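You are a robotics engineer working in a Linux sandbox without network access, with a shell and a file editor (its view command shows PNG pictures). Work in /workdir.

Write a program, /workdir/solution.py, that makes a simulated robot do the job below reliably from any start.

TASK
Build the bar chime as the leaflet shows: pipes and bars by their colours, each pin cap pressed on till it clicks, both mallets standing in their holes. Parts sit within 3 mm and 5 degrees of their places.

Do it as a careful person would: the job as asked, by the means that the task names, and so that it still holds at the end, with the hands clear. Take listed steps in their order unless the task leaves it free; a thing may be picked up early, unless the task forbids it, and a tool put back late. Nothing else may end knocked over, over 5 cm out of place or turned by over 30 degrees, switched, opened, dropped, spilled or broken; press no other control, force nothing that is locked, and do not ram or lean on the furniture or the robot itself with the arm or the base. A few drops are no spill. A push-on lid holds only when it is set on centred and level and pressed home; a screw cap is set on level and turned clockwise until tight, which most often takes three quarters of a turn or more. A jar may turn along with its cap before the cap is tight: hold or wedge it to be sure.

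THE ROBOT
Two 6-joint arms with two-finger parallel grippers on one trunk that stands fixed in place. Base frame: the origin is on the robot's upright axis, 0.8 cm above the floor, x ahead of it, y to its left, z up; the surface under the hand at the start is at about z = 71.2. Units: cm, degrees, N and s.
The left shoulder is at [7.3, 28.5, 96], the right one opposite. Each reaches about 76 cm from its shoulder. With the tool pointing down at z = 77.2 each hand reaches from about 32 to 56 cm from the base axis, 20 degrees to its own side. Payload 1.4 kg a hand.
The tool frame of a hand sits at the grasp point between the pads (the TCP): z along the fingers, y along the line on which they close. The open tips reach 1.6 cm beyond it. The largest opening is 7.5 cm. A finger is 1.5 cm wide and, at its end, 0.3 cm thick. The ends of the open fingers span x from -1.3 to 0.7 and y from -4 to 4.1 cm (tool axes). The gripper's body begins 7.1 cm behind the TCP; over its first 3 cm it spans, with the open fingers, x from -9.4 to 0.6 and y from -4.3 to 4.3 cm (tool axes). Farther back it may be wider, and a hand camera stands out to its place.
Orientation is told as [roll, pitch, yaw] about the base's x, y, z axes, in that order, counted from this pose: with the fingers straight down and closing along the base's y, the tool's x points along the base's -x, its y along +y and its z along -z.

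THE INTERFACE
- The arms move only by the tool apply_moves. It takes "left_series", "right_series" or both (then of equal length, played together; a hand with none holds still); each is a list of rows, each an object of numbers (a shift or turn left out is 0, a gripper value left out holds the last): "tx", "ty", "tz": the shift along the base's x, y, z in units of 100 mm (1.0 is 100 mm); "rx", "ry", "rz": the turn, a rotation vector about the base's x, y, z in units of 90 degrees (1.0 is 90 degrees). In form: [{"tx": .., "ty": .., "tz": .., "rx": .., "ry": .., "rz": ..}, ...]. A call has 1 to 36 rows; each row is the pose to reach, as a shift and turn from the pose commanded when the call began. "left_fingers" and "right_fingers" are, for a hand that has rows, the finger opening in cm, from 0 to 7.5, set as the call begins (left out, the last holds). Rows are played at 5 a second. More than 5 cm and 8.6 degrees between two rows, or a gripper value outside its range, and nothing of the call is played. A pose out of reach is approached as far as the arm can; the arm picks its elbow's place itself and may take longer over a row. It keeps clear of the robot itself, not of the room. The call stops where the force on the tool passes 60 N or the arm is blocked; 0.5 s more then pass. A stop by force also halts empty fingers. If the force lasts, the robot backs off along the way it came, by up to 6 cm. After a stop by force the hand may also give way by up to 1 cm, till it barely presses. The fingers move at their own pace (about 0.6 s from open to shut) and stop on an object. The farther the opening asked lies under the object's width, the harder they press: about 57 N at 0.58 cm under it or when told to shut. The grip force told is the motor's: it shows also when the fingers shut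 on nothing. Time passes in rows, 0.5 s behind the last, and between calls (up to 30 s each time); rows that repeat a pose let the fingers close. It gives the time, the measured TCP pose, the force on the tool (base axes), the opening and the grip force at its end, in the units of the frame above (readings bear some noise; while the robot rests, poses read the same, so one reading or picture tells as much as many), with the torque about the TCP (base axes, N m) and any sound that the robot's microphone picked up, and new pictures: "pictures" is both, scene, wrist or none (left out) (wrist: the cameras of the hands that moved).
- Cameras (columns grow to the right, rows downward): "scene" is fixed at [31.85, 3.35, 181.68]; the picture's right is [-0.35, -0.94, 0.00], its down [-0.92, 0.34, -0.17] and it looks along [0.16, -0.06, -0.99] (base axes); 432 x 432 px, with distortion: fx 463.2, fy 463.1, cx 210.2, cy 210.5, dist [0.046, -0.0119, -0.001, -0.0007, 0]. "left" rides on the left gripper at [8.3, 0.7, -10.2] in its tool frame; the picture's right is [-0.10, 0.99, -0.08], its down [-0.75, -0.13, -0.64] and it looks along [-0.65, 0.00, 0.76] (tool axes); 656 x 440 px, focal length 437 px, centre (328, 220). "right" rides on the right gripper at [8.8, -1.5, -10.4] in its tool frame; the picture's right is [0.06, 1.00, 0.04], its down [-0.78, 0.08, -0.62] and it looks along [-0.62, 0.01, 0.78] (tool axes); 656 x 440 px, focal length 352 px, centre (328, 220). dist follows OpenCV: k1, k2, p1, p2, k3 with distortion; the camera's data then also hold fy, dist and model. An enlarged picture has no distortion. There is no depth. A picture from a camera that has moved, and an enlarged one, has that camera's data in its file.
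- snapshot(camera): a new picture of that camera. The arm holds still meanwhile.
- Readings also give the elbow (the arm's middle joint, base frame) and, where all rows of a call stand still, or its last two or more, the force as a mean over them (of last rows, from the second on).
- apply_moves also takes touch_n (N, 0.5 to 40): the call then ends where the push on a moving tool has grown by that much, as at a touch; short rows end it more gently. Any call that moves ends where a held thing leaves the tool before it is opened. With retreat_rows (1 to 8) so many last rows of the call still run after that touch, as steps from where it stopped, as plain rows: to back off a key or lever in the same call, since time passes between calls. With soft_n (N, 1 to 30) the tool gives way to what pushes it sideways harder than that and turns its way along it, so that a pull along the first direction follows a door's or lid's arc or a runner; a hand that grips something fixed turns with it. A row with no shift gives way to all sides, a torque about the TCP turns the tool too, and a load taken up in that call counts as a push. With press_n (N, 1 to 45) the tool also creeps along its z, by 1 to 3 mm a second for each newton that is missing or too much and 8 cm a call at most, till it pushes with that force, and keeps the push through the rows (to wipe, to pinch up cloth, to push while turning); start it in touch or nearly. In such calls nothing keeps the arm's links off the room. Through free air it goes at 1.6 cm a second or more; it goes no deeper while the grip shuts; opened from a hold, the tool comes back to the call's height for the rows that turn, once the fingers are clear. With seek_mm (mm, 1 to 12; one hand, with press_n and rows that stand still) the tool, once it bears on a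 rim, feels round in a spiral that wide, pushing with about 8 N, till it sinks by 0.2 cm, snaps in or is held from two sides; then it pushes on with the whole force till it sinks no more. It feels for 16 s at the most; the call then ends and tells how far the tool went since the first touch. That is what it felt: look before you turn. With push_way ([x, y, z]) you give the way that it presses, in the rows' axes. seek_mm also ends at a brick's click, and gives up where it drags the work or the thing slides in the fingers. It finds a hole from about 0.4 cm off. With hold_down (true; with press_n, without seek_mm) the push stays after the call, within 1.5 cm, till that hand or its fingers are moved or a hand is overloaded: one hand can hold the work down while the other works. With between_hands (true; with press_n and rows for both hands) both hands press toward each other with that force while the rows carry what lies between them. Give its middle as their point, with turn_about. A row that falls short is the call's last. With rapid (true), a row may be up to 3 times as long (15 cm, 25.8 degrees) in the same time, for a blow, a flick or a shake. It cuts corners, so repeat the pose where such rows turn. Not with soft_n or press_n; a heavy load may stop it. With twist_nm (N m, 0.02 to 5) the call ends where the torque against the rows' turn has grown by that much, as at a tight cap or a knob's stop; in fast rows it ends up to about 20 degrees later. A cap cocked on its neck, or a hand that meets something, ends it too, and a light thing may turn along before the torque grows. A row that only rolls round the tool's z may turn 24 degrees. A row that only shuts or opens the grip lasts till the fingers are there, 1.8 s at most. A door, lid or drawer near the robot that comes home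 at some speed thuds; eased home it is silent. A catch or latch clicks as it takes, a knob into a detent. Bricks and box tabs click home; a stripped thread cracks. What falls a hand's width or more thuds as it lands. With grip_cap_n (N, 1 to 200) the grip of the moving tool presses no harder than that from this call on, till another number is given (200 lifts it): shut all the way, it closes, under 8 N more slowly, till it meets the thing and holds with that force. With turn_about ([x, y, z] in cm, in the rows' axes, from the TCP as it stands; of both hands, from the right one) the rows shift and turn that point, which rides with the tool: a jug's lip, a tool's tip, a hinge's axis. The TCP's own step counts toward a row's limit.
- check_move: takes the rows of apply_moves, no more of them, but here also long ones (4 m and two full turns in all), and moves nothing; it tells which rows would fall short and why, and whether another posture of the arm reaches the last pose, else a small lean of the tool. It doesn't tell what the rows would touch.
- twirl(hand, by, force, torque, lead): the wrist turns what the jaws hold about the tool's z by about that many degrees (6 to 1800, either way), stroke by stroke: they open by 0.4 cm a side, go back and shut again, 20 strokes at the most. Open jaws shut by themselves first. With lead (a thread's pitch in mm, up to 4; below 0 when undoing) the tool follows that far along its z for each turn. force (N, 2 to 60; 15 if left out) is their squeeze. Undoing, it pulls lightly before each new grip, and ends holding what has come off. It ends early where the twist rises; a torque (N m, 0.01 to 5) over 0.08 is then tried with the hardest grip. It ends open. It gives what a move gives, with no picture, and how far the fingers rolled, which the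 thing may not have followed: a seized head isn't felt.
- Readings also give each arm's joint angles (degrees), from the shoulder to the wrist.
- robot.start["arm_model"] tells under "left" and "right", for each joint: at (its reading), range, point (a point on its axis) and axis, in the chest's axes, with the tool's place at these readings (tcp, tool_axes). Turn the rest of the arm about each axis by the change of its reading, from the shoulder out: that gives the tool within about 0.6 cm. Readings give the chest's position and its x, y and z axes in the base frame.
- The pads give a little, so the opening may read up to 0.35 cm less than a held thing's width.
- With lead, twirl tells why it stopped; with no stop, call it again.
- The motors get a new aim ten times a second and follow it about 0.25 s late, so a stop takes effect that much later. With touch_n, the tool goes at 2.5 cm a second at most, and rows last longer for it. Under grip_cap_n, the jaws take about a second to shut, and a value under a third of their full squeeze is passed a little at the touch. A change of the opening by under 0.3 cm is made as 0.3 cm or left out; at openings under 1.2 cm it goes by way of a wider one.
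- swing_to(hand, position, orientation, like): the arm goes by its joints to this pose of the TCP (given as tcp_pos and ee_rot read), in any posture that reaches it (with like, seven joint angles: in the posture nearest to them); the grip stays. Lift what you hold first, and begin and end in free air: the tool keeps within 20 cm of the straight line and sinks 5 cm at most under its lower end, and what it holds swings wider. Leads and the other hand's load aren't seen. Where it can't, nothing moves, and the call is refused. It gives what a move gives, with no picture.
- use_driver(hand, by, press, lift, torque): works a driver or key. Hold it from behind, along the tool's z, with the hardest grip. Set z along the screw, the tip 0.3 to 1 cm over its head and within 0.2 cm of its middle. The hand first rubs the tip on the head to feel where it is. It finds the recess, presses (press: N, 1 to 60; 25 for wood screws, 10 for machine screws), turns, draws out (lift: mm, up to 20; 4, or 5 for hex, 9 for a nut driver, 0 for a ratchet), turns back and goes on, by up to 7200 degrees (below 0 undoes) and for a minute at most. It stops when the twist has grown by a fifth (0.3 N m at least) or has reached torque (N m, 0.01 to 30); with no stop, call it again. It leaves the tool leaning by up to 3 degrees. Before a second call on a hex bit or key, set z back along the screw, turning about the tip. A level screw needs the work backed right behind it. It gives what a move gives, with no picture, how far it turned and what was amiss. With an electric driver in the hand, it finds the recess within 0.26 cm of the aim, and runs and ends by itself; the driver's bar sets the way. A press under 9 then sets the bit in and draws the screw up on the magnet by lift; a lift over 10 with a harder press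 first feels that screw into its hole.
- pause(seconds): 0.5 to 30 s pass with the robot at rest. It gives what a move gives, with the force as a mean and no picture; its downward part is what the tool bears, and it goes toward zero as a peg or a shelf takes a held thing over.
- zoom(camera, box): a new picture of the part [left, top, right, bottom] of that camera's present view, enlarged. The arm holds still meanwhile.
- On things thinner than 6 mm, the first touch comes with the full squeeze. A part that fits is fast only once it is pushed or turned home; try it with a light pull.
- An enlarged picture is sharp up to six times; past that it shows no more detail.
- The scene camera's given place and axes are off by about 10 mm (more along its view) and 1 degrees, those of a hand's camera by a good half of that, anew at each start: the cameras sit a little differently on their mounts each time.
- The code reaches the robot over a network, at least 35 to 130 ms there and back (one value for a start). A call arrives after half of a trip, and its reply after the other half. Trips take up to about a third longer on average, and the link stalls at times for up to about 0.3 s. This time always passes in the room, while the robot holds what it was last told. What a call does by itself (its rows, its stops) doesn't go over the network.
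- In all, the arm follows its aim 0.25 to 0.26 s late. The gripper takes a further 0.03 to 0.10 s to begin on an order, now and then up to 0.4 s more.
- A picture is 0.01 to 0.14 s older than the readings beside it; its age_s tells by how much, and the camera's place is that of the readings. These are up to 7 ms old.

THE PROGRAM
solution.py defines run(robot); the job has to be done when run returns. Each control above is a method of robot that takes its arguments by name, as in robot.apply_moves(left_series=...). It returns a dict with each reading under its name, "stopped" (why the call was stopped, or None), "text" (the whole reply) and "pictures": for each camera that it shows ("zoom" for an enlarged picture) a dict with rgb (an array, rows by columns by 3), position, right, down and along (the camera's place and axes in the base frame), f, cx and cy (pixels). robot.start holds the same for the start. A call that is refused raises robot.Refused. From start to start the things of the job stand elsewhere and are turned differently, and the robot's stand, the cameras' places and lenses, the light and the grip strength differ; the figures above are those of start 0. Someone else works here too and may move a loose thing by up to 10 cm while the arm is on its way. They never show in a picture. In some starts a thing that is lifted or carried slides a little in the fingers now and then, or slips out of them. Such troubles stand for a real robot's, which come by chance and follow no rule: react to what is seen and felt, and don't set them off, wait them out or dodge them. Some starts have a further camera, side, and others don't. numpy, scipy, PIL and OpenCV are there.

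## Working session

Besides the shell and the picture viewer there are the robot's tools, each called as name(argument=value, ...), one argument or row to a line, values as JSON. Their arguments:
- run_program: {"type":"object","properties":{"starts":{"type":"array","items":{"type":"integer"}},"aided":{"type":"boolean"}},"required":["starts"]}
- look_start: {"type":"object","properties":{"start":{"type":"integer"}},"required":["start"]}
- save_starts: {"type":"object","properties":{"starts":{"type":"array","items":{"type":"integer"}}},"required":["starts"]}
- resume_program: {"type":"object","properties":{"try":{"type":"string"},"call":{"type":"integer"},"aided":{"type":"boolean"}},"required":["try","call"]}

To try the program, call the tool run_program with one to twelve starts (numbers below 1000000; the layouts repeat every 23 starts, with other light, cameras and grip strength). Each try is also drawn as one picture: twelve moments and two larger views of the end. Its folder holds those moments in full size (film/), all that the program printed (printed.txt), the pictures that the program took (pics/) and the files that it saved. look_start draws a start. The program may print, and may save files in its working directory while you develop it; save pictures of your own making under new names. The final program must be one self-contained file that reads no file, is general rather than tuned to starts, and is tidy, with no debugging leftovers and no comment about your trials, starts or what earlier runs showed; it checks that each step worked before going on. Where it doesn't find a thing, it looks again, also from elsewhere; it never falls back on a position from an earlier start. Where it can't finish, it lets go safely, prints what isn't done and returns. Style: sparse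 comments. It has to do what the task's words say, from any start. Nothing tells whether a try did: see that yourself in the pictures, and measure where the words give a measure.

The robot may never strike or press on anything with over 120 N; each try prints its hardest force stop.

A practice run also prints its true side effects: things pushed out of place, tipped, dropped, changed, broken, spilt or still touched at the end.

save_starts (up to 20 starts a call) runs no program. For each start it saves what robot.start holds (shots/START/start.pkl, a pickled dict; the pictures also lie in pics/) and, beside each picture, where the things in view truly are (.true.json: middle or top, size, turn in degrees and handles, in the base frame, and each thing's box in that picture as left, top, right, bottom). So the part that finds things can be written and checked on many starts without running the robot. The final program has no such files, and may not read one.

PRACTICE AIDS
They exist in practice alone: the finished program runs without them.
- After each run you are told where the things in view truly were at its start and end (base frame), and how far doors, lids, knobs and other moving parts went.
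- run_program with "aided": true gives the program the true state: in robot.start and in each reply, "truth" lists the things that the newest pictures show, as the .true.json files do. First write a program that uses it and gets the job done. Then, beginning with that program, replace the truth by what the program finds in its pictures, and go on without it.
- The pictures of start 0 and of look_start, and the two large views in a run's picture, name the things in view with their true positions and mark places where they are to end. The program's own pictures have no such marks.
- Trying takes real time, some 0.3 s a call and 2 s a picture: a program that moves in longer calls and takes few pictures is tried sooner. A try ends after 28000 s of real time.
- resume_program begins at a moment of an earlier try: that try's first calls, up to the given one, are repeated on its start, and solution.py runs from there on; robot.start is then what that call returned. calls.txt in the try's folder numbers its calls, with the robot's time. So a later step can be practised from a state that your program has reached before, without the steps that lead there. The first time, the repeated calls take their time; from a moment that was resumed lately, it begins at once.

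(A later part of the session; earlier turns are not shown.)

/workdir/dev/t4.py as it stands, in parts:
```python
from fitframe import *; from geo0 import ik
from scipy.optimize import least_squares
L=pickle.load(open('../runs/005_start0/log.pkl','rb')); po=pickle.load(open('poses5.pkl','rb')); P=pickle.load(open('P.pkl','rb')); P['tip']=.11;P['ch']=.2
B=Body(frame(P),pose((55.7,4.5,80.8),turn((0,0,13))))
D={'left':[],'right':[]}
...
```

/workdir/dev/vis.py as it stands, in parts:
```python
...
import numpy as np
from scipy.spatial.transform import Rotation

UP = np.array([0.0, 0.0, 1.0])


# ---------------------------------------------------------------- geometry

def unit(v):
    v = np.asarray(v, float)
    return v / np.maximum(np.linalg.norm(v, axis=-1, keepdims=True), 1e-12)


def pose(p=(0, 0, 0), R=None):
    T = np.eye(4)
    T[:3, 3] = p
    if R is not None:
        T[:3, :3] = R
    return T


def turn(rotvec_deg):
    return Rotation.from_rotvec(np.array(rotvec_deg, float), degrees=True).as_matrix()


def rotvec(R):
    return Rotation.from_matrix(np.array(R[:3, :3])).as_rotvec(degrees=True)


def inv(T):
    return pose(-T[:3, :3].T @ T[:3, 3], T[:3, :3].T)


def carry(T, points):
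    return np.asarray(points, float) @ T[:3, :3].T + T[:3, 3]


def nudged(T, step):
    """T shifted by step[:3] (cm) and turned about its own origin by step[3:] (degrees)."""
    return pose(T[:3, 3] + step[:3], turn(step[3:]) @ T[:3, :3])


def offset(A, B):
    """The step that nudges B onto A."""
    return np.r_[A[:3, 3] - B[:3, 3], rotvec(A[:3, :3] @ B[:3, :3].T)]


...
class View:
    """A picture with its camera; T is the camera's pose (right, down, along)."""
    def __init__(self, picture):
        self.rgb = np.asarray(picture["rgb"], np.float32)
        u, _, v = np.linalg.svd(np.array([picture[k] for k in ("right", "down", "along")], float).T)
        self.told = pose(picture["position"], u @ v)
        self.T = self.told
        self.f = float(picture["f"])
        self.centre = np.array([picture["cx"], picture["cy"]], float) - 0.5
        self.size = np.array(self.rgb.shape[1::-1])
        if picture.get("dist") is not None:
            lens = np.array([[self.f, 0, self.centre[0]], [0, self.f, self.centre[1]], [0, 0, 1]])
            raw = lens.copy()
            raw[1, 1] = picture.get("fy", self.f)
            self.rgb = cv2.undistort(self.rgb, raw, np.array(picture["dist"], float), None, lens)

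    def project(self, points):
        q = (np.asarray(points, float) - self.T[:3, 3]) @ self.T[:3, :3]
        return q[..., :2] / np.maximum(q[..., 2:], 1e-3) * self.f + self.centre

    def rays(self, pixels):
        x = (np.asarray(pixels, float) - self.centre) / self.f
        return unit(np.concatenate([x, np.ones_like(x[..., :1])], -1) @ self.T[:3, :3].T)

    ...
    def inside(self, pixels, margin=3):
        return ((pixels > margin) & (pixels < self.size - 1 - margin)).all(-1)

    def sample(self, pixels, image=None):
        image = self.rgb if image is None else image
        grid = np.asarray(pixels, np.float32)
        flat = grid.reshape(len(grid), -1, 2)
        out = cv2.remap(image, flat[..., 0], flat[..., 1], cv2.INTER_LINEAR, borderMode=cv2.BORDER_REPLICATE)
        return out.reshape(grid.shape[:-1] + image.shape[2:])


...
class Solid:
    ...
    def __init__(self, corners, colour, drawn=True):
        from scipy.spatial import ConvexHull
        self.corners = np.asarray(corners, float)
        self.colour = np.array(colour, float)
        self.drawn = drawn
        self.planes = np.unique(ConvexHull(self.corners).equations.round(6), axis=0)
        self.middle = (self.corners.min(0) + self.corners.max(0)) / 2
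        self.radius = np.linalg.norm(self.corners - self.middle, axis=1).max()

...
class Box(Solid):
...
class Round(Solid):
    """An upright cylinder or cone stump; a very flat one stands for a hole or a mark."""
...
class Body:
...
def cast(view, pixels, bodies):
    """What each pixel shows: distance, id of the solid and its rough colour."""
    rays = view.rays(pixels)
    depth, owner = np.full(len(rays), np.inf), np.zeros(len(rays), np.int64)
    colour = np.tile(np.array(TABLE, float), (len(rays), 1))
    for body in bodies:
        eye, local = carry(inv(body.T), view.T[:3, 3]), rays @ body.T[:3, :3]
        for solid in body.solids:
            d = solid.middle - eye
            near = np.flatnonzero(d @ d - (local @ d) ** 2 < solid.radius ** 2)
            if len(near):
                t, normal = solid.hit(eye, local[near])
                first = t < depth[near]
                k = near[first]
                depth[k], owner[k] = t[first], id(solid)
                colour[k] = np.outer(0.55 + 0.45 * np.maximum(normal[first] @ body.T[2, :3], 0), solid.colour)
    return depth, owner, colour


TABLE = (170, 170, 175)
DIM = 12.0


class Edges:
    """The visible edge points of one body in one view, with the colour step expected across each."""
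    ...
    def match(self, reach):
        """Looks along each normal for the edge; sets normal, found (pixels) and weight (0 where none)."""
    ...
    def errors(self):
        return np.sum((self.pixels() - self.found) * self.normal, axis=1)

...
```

```bash
cd /workdir; mkdir -p src
python3 - <<'E'
s=open('/workdir/dev/vis.py').read()
s=s.replace("        from scipy.spatial import ConvexHull\n","").replace("from scipy.spatial.transform","from scipy.optimize import least_squares\nfrom scipy.spatial import ConvexHull\nfrom scipy.spatial.transform")
s=s.replace('''UP = np.array([0.0, 0.0, 1.0])
''','''UP = np.array([0.0, 0.0, 1.0])
BACKDROP = (170, 170, 175)
DIM = 12.0
''').replace('''TABLE = (170, 170, 175)
DIM = 12.0


''','').replace("np.array(TABLE, float)","np.array(BACKDROP, float)")
s=s.replace('''        self.size = np.array(self.rgb.shape[1::-1])
''','''        self.size = np.array(self.rgb.shape[1::-1])
        self.slopes = {}
''').replace('''    def sample(self, pixels, image=None):
        image = self.rgb if image is None else image
''','''    def slope(self, shrink):
        """The direction of the colour change at each pixel of a shrunk copy (3 along x, 3 along y)."""
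        if shrink not in self.slopes:
            small = cv2.resize(self.rgb, None, fx=1 / shrink, fy=1 / shrink, interpolation=cv2.INTER_AREA)
            small = np.log(cv2.GaussianBlur(small, (0, 0), 0.8) + DIM)
            g = np.concatenate([cv2.Sobel(small, -1, 1, 0), cv2.Sobel(small, -1, 0, 1)], 2) / 8
            self.slopes[shrink] = g / (np.linalg.norm(g, axis=2, keepdims=True) + 0.04)
        return self.slopes[shrink]

    def scale(self, point):
        """Pixels per cm at this point."""
        return self.f / max((point - self.T[:3, 3]) @ self.T[:3, 2], 1.0)

    def sample(self, pixels):
''').replace("cv2.remap(image,","cv2.remap(self.rgb,").replace("grid.shape[:-1] + image.shape[2:]","grid.shape[:-1] + (3,)")
s+='''
    def gradients(self):
        """The points in the base frame, and how each one's error changes as it moves."""
        points, view = carry(self.body.T, self.points), self.view
        q = (points - view.T[:3, 3]) @ view.T[:3, :3]
        g = np.c_[self.normal, -np.sum(self.normal * q[:, :2], axis=1) / q[:, 2]] * view.f / q[:, 2:]
        return points, g @ view.T[:3, :3].T

    def best_shift(self, reach, shrink):
        """The picture shift (pixels) at which the edges agree best with the picture, and how well."""
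        n = int(np.ceil(reach / shrink))
        slope = np.pad(self.view.slope(shrink), ((n + 1, n + 1), (n + 1, n + 1), (0, 0)))
        pixels, normals = self.pixels(), self.normals()
        wanted = np.c_[normals[:, :1] * self.step, normals[:, 1:] * self.step].astype(np.float32)
        cells = np.round((pixels + 0.5) / shrink + 0.5).astype(int)
        score = np.zeros((2 * n + 1, 2 * n + 1), np.float32)
        shown = self.view.inside(pixels, 0)
        for (x, y), w in zip(cells[shown], wanted[shown]):
            score += np.maximum(slope[y:y + 2 * n + 1, x:x + 2 * n + 1] @ w, 0) ** 2
        y, x = np.unravel_index(score.argmax(), score.shape) if score.any() else (n, n)
        return shrink * np.array([x - n, y - n], float), float(score.max()) / max(len(pixels), 1)


def support(edge_sets):
    """The share of the expected edge points that the pictures bear out, and their number."""
    count = sum(len(e.points) for e in edge_sets)
    return sum(e.support() * len(e.points) for e in edge_sets) / max(count, 1), count


def refine(movers, make_edges, prior, spread, reaches):
    """Moves a body, or views that share one camera, till the edges fit; spread is the prior's covariance."""
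    sign = -1.0 if isinstance(movers[0], View) else 1.0
    firmness = np.linalg.inv(spread)
    for reach in reaches:
        edge_sets = make_edges()
        for edges in edge_sets:
            edges.match(reach)
        for _ in range(3):
            T = movers[0].T
            H, g = firmness.copy(), firmness @ offset(T, prior)
            for edges in edge_sets:
                points, slopes = edges.gradients()
                J = sign * np.c_[slopes, np.radians(np.cross(points - T[:3, 3], slopes))]
                e = edges.errors()
                w = edges.weight / (1 + (e / (0.4 + reach / 4)) ** 2) / (0.5 + reach / 4) ** 2
                H, g = H + J.T @ (J * w[:, None]), g + J.T @ (w * e)
            T = nudged(T, -np.linalg.solve(H, g))
            for mover in movers:
                mover.T = T
    return edge_sets, np.linalg.inv(H)


def loose(shift, angle):
    """A pose covariance from standard deviations in cm and degrees."""
    return np.diag(np.r_[np.ones(3) * shift, np.ones(3) * angle] ** 2)


def aim_roughly(view, body, others, reach, turns=(0,), zooms=(0,)):
    """Turns the view's camera so that the body falls about where the picture shows it."""
    edges, start = Edges(view, body, others, limit=300), view.T
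    if len(edges.points) < 20:
        return
    distance = np.linalg.norm(carry(body.T, edges.points).mean(0) - start[:3, 3])
    tries = []
    for angle in turns:
        for zoom in zooms:
            view.T = nudged(start, np.r_[start[:3, 2] * zoom * distance, start[:3, 2] * angle])
            shift, score = edges.best_shift(reach, 3)
            middle = edges.pixels().mean(0)
            swing = np.degrees(np.cross(view.rays(middle + shift), view.rays(middle)))
            tries.append((score, nudged(view.T, np.r_[0, 0, 0, swing])))
    view.T = max(tries, key=lambda t: t[0])[1]
'''
open('/workdir/src/1_vis.py','w').write(s)
E
cat > src/2_kit.py <<'E'


# ---------------------------------------------------------------- the kit (cm, at scale 1)

COLOURS = ("red", "orange", "yellow", "green", "blue", "purple")
PAINT = ((200, 35, 45), (235, 120, 45), (230, 200, 55), (60, 150, 70), (40, 75, 180), (130, 60, 175))
WOOD, BROWN, STEEL, FELT = (225, 180, 135), (165, 85, 65), (150, 150, 155), (105, 130, 110)
WHITE, SHADE, BLACK = (235, 230, 230), (45, 40, 35), (30, 30, 30)

FRAME_SIZE = (12.96, 29.32, 7.79)
WALL, PITCH, PAD_TOP, NEAR_PIN, FAR_PIN = 2.283, 4.1, 1.476, 1.83, 1.24
PIN_X = (5.259, 4.968, 4.680, 4.316, 4.054, 3.736)
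MALLET_HOLE = (4.935, 13.535)
ROUGH_DECK_Z = 80.6


def frame_solids(s):
    """The frame about the middle of its deck: x towards the mallet holes, y towards red."""
    width, length, height = np.array(FRAME_SIZE) * s
    solids = [Box(0, 0, width, length - 2 * WALL * s, -0.74 * s, 0, WOOD)]
    for side in (1, -1):
        solids.append(Box(0, side * (length - WALL * s) / 2, width, WALL * s, -height, 0, BROWN))
        solids.append(Round(MALLET_HOLE[0] * s, side * MALLET_HOLE[1] * s, 0.435 * s, -0.01, 0.005, SHADE))
    for i, paint in enumerate(PAINT):
        y, top = (2.5 - i) * PITCH * s, PAD_TOP * s
        solids.append(Round(0, y, 1.2 * s, -0.01, 0.005, SHADE))
        for x, pin in ((-PIN_X[i] * s, NEAR_PIN * s), (PIN_X[i] * s, FAR_PIN * s)):
            solids += [Box(x, y, 1.1 * s, 2.44 * s, 0, 1.319 * s, BROWN),
                       Box(x, y, 1.1 * s, 2.44 * s, 1.319 * s, top, paint),
                       Round(x, y, 0.227 * s, top, top + pin - 0.12 * s, STEEL)]
    return solids


def find_frame(view):
    """The frame's rough pose: a drawing of it from above is matched against the flattened picture."""
    cell = 0.3
    xs, ys = np.meshgrid(np.arange(-24, 25) * cell, np.arange(-51, 52) * cell, indexing="ij")
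    above = View(dict(rgb=np.zeros((1, 1, 3)), position=(0, 0, 500), right=(1, 0, 0), down=(0, -1, 0),
                      along=(0, 0, -1), f=500, cx=0, cy=0))
    drawn = [Body(frame_solids(1) + [Box(0, 0, 40, 40, -9, -8, FELT)], pose())]
    pattern = cast(above, above.project(np.c_[xs.ravel(), ys.ravel(), 0 * xs.ravel()]), drawn)[2]

    def tints(rgb):
        light = np.log(cv2.GaussianBlur(rgb.astype(np.float32), (0, 0), 0.8) + DIM)
        return light - 0.6 * light.mean(2, keepdims=True)

    pattern = tints(pattern.reshape(xs.shape + (3,)))
    steps = np.arange(-190, 191) * cell
    grid = np.stack(np.meshgrid(steps, steps, [0], indexing="ij"), -1)[:, :, 0]
    tries = []
    for yaw in range(-180, 180, 4):
        T = pose((50, 5, ROUGH_DECK_Z), turn((0, 0, yaw)))
        score = cv2.matchTemplate(tints(view.sample(view.project(carry(T, grid)))), pattern, cv2.TM_CCOEFF_NORMED)
        i, j = np.unravel_index(score.argmax(), score.shape)
        tries.append((score[i, j], T @ pose(grid[i + 24, j + 51])))
    return max(tries, key=lambda t: t[0])
E
cat > src/3_arm.py <<'E'


# ---------------------------------------------------------------- the arms

DOWN = np.diag([-1.0, 1.0, -1.0])
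SHOULDER, UPPER_ARM, FOREARM, WRIST, HAND = 2.0, 26.4, (24.5, 6.0), 7.4, (16.63, 4.4)
SHAKE = np.array([0.6, 0.5, -1.0, 1.0, 1.0, 1.0])


class Trouble(Exception):
    """A step did not work; the job looks at things again."""


def facing(yaw, tilt):
    """Tool axes with the fingers leaning by tilt from straight down towards the heading yaw."""
    return turn((0, 0, yaw)) @ turn((0, -tilt, 0)) @ DOWN


class Arm:
    """One arm. Poses are true ones, corrected by the joint zeros, unless they are called read."""

    def __init__(self, robot, side):
        self.robot, self.side, self.sign = robot, side, 1 if side == "left" else -1
        model = robot.start["arm_model"][side]
        self.base = np.array([*model["point"][0][:2], model["point"][1][2]]) + robot.start["chest position"]
        self.limits = np.delete(np.array(model["range"], float), 2, axis=0)
        self.zero = np.zeros(6)
        self.note(robot.start)
        self.aim = self.read
        self.told_mount = inv(self.read) @ View(robot.start["pictures"][side]).told
        self.mount = self.told_mount

    def note(self, reply):
        self.reply = reply
        axes = Rotation.from_euler("xyz", reply[self.side + "_ee_rot"], degrees=True).as_matrix() @ DOWN
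        self.read = pose(reply[self.side + "_tcp_pos"], axes)
        self.width = reply[self.side + "_width"]

    def forward(self, q):
        """Tool poses for joint angles; any leading shape."""
        q = np.radians(np.asarray(q, float))
        heading, pitch = -self.sign * q[..., 0], q[..., 1] + q[..., 2] - np.pi / 2
        angles = np.stack([heading, pitch + q[..., 3], self.sign * (q[..., 4] - np.pi / 2)], -1).reshape(-1, 3)
        roll = np.c_[-self.sign * q[..., 5].ravel(), np.full(len(angles), np.pi / 2)]
        R = (Rotation.from_euler("ZYZ", angles) * Rotation.from_euler("XY", roll)).as_matrix()
        out = (SHOULDER + UPPER_ARM * np.sin(q[..., 1]) + FOREARM[0] * np.cos(pitch) + FOREARM[1] * np.sin(pitch)
               + WRIST * np.cos(pitch + q[..., 3]))
        up = (UPPER_ARM * np.cos(q[..., 1]) - FOREARM[0] * np.sin(pitch) + FOREARM[1] * np.cos(pitch)
              - WRIST * np.sin(pitch + q[..., 3]))
        T = np.zeros(q.shape[:-1] + (4, 4))
        T[..., :3, :3], T[..., 3, 3] = R.reshape(q.shape[:-1] + (3, 3)), 1
        T[..., :3, 3] = (self.base + np.stack([out * np.cos(heading), out * np.sin(heading), up], -1)
                         + HAND[0] * T[..., :3, 2] + HAND[1] * T[..., :3, 0])
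        return T

    def inverse(self, T):
        """Joint angles for tool poses; beyond the reach, those of the stretched arm."""
        x, z = T[..., :3, 0], T[..., :3, 2]
        w = T[..., :3, 3] - HAND[0] * z - HAND[1] * x - self.base
        ahead = unit(w * [1, 1, 0])
        pitch = np.arctan2(-z[..., 2], np.sum(z * ahead, -1))
        swing = np.arcsin(np.clip(np.sum(z * np.cross(UP, ahead), -1), -1, 1))
        out, up = np.sum(w * ahead, -1) - SHOULDER - WRIST * np.cos(pitch), w[..., 2] + WRIST * np.sin(pitch)
        a, b, d = UPPER_ARM, np.hypot(*FOREARM), np.hypot(out, up)
        lift = np.pi / 2 - np.arctan2(up, out) - np.arccos(np.clip((a * a + d * d - b * b) / (2 * a * d), -1, 1))
        elbow = np.arccos(np.clip((d * d - a * a - b * b) / (2 * a * b), -1, 1)) + np.arctan2(*FOREARM[::-1])
        under = -(ahead * np.sin(pitch)[..., None] + UP * np.cos(pitch)[..., None])
        roll = np.arctan2(np.sum(np.cross(under, x) * z, -1), np.sum(under * x, -1))
        return np.degrees(np.stack([-self.sign * np.arctan2(w[..., 1], w[..., 0]), lift, elbow,
                                    pitch - lift - elbow + np.pi / 2, np.pi / 2 + self.sign * swing,
                                    -self.sign * roll], -1))

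    def joints(self, T):
        return self.inverse(T) - self.zero

    def leeway(self, T):
        """Degrees left to the nearest joint stop or to a nearly stretched elbow."""
        q = self.joints(T)
        return np.minimum(np.minimum(q - self.limits[:, 0], self.limits[:, 1] - q).min(-1), (q[..., 2] - 30) / 3)

    def true(self, read):
        return self.forward(self.inverse(read) + self.zero)

    @property
    def T(self):
        return self.true(self.read)

    def play(self, reads, fingers=None, **options):
        """Plays poses as rows; gives the reason if a call was stopped."""
        if fingers is not None:
            options[self.side + "_fingers"] = float(np.clip(fingers, 0, 7.5))
        for first in range(0, len(reads), 36):
            batch = reads[first:first + 36]
            rows = [dict(zip(("tx", "ty", "tz", "rx", "ry", "rz"),
                             map(float, offset(T, self.aim) / [10, 10, 10, 90, 90, 90]))) for T in batch]
            self.note(self.robot.apply_moves(**{self.side + "_series": rows}, **options))
            self.aim = batch[-1]
            if self.reply["stopped"] or "out of reach" in self.reply["text"]:
                self.aim = self.read
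                return self.reply["stopped"] or "out of reach"
        return None

    def rows_through(self, waypoints, pace=3.5):
        """Rows from the present aim through joint waypoints, easing in and out."""
        corners = [self.inverse(self.aim)] + list(waypoints)
        q = np.vstack([np.linspace(a, b, 12) for a, b in zip(corners, corners[1:])])
        T = self.forward(q)
        turned = Rotation.from_matrix(T[1:, :3, :3] @ T[:-1, :3, :3].transpose(0, 2, 1)).magnitude()
        steps = np.maximum(np.linalg.norm(np.diff(T[:, :3, 3], axis=0), axis=1) / pace, np.degrees(turned) / 7.5)
        along = np.r_[0, np.cumsum(steps + 1e-9)]
        n = int(along[-1]) + 3
        speeds = np.minimum(1, np.minimum(np.arange(1, n + 1), np.arange(n, 0, -1)) / 2.5)
        marks = np.cumsum(speeds) / speeds.sum() * along[-1]
        return list(self.forward(np.stack([np.interp(marks, along, column) for column in q.T], -1)))

    def shaken(self, q, size=1.0):
        """A fading shake about q, which lets the joints come to rest in the middle of their friction."""
        return list(self.forward([q + (-1) ** (k // 2) * (1 - (k // 2) / 6) * size * SHAKE for k in range(14)]))

    def fingers(self, width, **options):
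        return self.play([self.aim] * 3, width, **options)
E
cat > dev/log.py <<'E'


# ---- dev logging
import pickle as _pk, time as _time
np.set_printoptions(precision=2,suppress=True,linewidth=200)
LOG=[]
def snap(robot,c,tag='',box=None,**extra):
    r=robot.snapshot(camera=c) if box is None else robot.zoom(camera=c,box=[int(b) for b in box])
    p=r['pictures'][c if box is None else 'zoom']
    LOG.append(dict(tag=tag,cam=c,box=box,pic=p,truth=r.get('truth'),**extra))
    return View(p)
def zbox(v,p,z):
    c=v.project(p); h=v.size/z/2; c=np.clip(c,h,v.size-h)
    return np.r_[c-h,c+h].round()
E
cat > dev/collect.py <<'E'
def run(robot):
    t0=_time.time()
    A={h:Arm(robot,h) for h in('left','right')}
    def go(a,T):
        r=a.play(a.rows_through([a.joints(T)]))
        if r: print('stop',r)
    home={h:pose((20,30*a.sign,100),facing(0,15)) for h,a in A.items()}
    for h,a in A.items(): go(a,home[h])
    v=snap(robot,'scene','full')
    sc,F=find_frame(v); print(round(sc,2),F[:3,3],rotvec(F))
    snap(robot,'scene','frame',zbox(v,F[:3,3],432/(36*v.scale(F[:3,3]))))
    for p in((-10,27),(-15,0),(-17,-17),(-17,-33),(-2,-28)):
        p=carry(F,(*p,-7)); snap(robot,'scene','tile',zbox(v,p,432/(28*v.scale(p))))
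    for h,a in A.items():
        def look(p,tag,back,yaw,tilt,z=None):
            d=p-a.base; y=np.degrees(np.arctan2(d[1],d[0]))+yaw
            for t in range(tilt,50,5):
                R=facing(y,t); C=pose(R=R)@a.mount; ray=C[:3,:3]@unit([0,-.25,1])
                T=pose(p-ray*back-C[:3,3],R)
                if a.leeway(T)>2: break
            if T[2,3]<88: T[2,3]=88
            if tag!='cal' and T[0,3]>40 and T[2,3]<94: T[2,3]=94
            go(a,T); w=snap(robot,h,tag,width=a.width,read=a.read)
            if z: snap(robot,h,tag+'z',zbox(w,p,z),width=a.width,read=a.read)
        c=carry(F,(0,5*a.sign,0))
        look(c,'cal',32,0,0); a.fingers(4.5)
        look(c,'cal',24,-50*a.sign,0); a.fingers(1.5)
        look(c,'cal',26,30*a.sign,15); a.fingers(7.5)
        look(carry(F,(-12,0,-5)),'cal',30,-10*a.sign,10)
        if h=='right':
            look(carry(F,(-17,-17,-8)),'caps',28,0,0,2)
            look(carry(F,(-17,-31,-8)),'caps',28,0,0,2)
            look(carry(F,(-5,-27,-3)),'pipes',30,0,15,2)
        else:
            look(carry(F,(-10,27,-6)),'bars',28,0,0,2)
        go(a,pose((28,30*a.sign,90),facing(50*a.sign*(h=='right'),0)))
        for w in(7.5,2):
            a.fingers(w); snap(robot,h,'fing',width=a.width,read=a.read)
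        go(a,home[h])
    if abs(v.f-463.2)<.1:
        a=A['right']; a.fingers(3)
        for R in(facing(40,90),facing(40,90)@turn((0,0,90)),facing(40,90)@turn((0,0,45)),facing(40,90)@turn((0,0,-90)),facing(40,130)):
            go(a,pose((42,0,128),R)); robot.pause(seconds=1); snap(robot,'scene','prof',zbox(v,carry(a.read,(-1,0,-1.5)),4),width=a.width,read=a.read)
    _pk.dump(LOG,open('log.pkl','wb')); print(_time.time()-t0)
E
cat > build.sh <<'E'
#!/bin/sh
cd /workdir; cat src/*.py "$@" > solution.py
E
chmod +x build.sh; cat src/*.py > dev/lib.py; ./build.sh dev/log.py dev/collect.py; cd dev; cat > t6.py <<'E'
from lib import *
import pickle,time
np.set_printoptions(precision=2,suppress=True,linewidth=170)
class R: pass
for i in range(12):
    R.start=d=pickle.load(open(f'../shots/{i}/start.pkl','rb')); t=time.time()
    s,T=find_frame(View(d['pictures']['scene'])); a=Arm(R,'left' if i%2 else 'right')
    print(i,round(s,2),T[:3,3],rotvec(T),round(time.time()-t,1),offset(a.T,a.read),a.inverse(a.read)-np.delete(d[a.side+'_joint angles'],2))
E
python3 t6.py
```

```text
0 0.74 [55.77  4.47 80.6 ] [ 0.  0. 16.] 2.4 [-0.  0.  0.  0.  0.  0.] [-0.03  0.03 -0.03 -0.03 -0.02  0.07]
1 0.65 [54.2  6.5 80.6] [0. 0. 0.] 2.3 [ 0. -0. -0. -0. -0.  0.] [ 0.02 -0.02 -0.06  0.05 -0.05 -0.08]
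2 0.77 [57.05  1.28 80.6 ] [ 0.  0. -8.] 2.2 [ 0.  0.  0.  0.  0. -0.] [ 0.08 -0.01  0.02  0.08 -0.01  0.08]
3 0.74 [53.82 14.89 80.6 ] [0. 0. 4.] 2.3 [ 0.  0. -0.  0. -0.  0.] [-0.01  0.04  0.02  0.06  0.01  0.09]
4 0.82 [52.26  9.08 80.6 ] [ 0.  0. 16.] 2.4 [-0. -0.  0.  0. -0. -0.] [-0.    0.04 -0.13  0.02  0.01 -0.  ]
5 0.59 [57.15  7.44 80.6 ] [ 0.  0. 12.] 2.3 [-0.  0.  0.  0. -0.  0.] [ 0.03  0.09 -0.09  0.06  0.04 -0.07]
6 0.24 [58.43 24.91 80.6 ] [  0.   0. 128.] 2.3 [ 0. -0. -0.  0.  0. -0.] [-0.02  0.02  0.03 -0.12 -0.01 -0.02]
7 0.62 [50.86 29.05 80.6 ] [0. 0. 8.] 2.3 [ 0.  0.  0. -0. -0. -0.] [-0.02  0.11 -0.06  0.01  0.03 -0.12]
8 0.74 [52.01  6.34 80.6 ] [0. 0. 4.] 2.3 [ 0.  0.  0.  0. -0. -0.] [-0.03  0.07  0.05  0.03 -0.02 -0.03]
9 0.71 [51.47 18.23 80.6 ] [0. 0. 8.] 2.4 [ 0. -0.  0. -0. -0. -0.] [-0.02  0.04 -0.02  0.04  0.04 -0.02]
10 0.51 [52.19 12.37 80.6 ] [0. 0. 4.] 2.3 [-0.  0.  0. -0. -0.  0.] [-0.1  -0.07  0.09  0.   -0.02 -0.1 ]
11 0.67 [49.81 18.32 80.6 ] [ 0.  0. 32.] 2.3 [-0.  0.  0. -0. -0.  0.] [ 0.01  0.02 -0.08  0.09  0.07  0.11]
```

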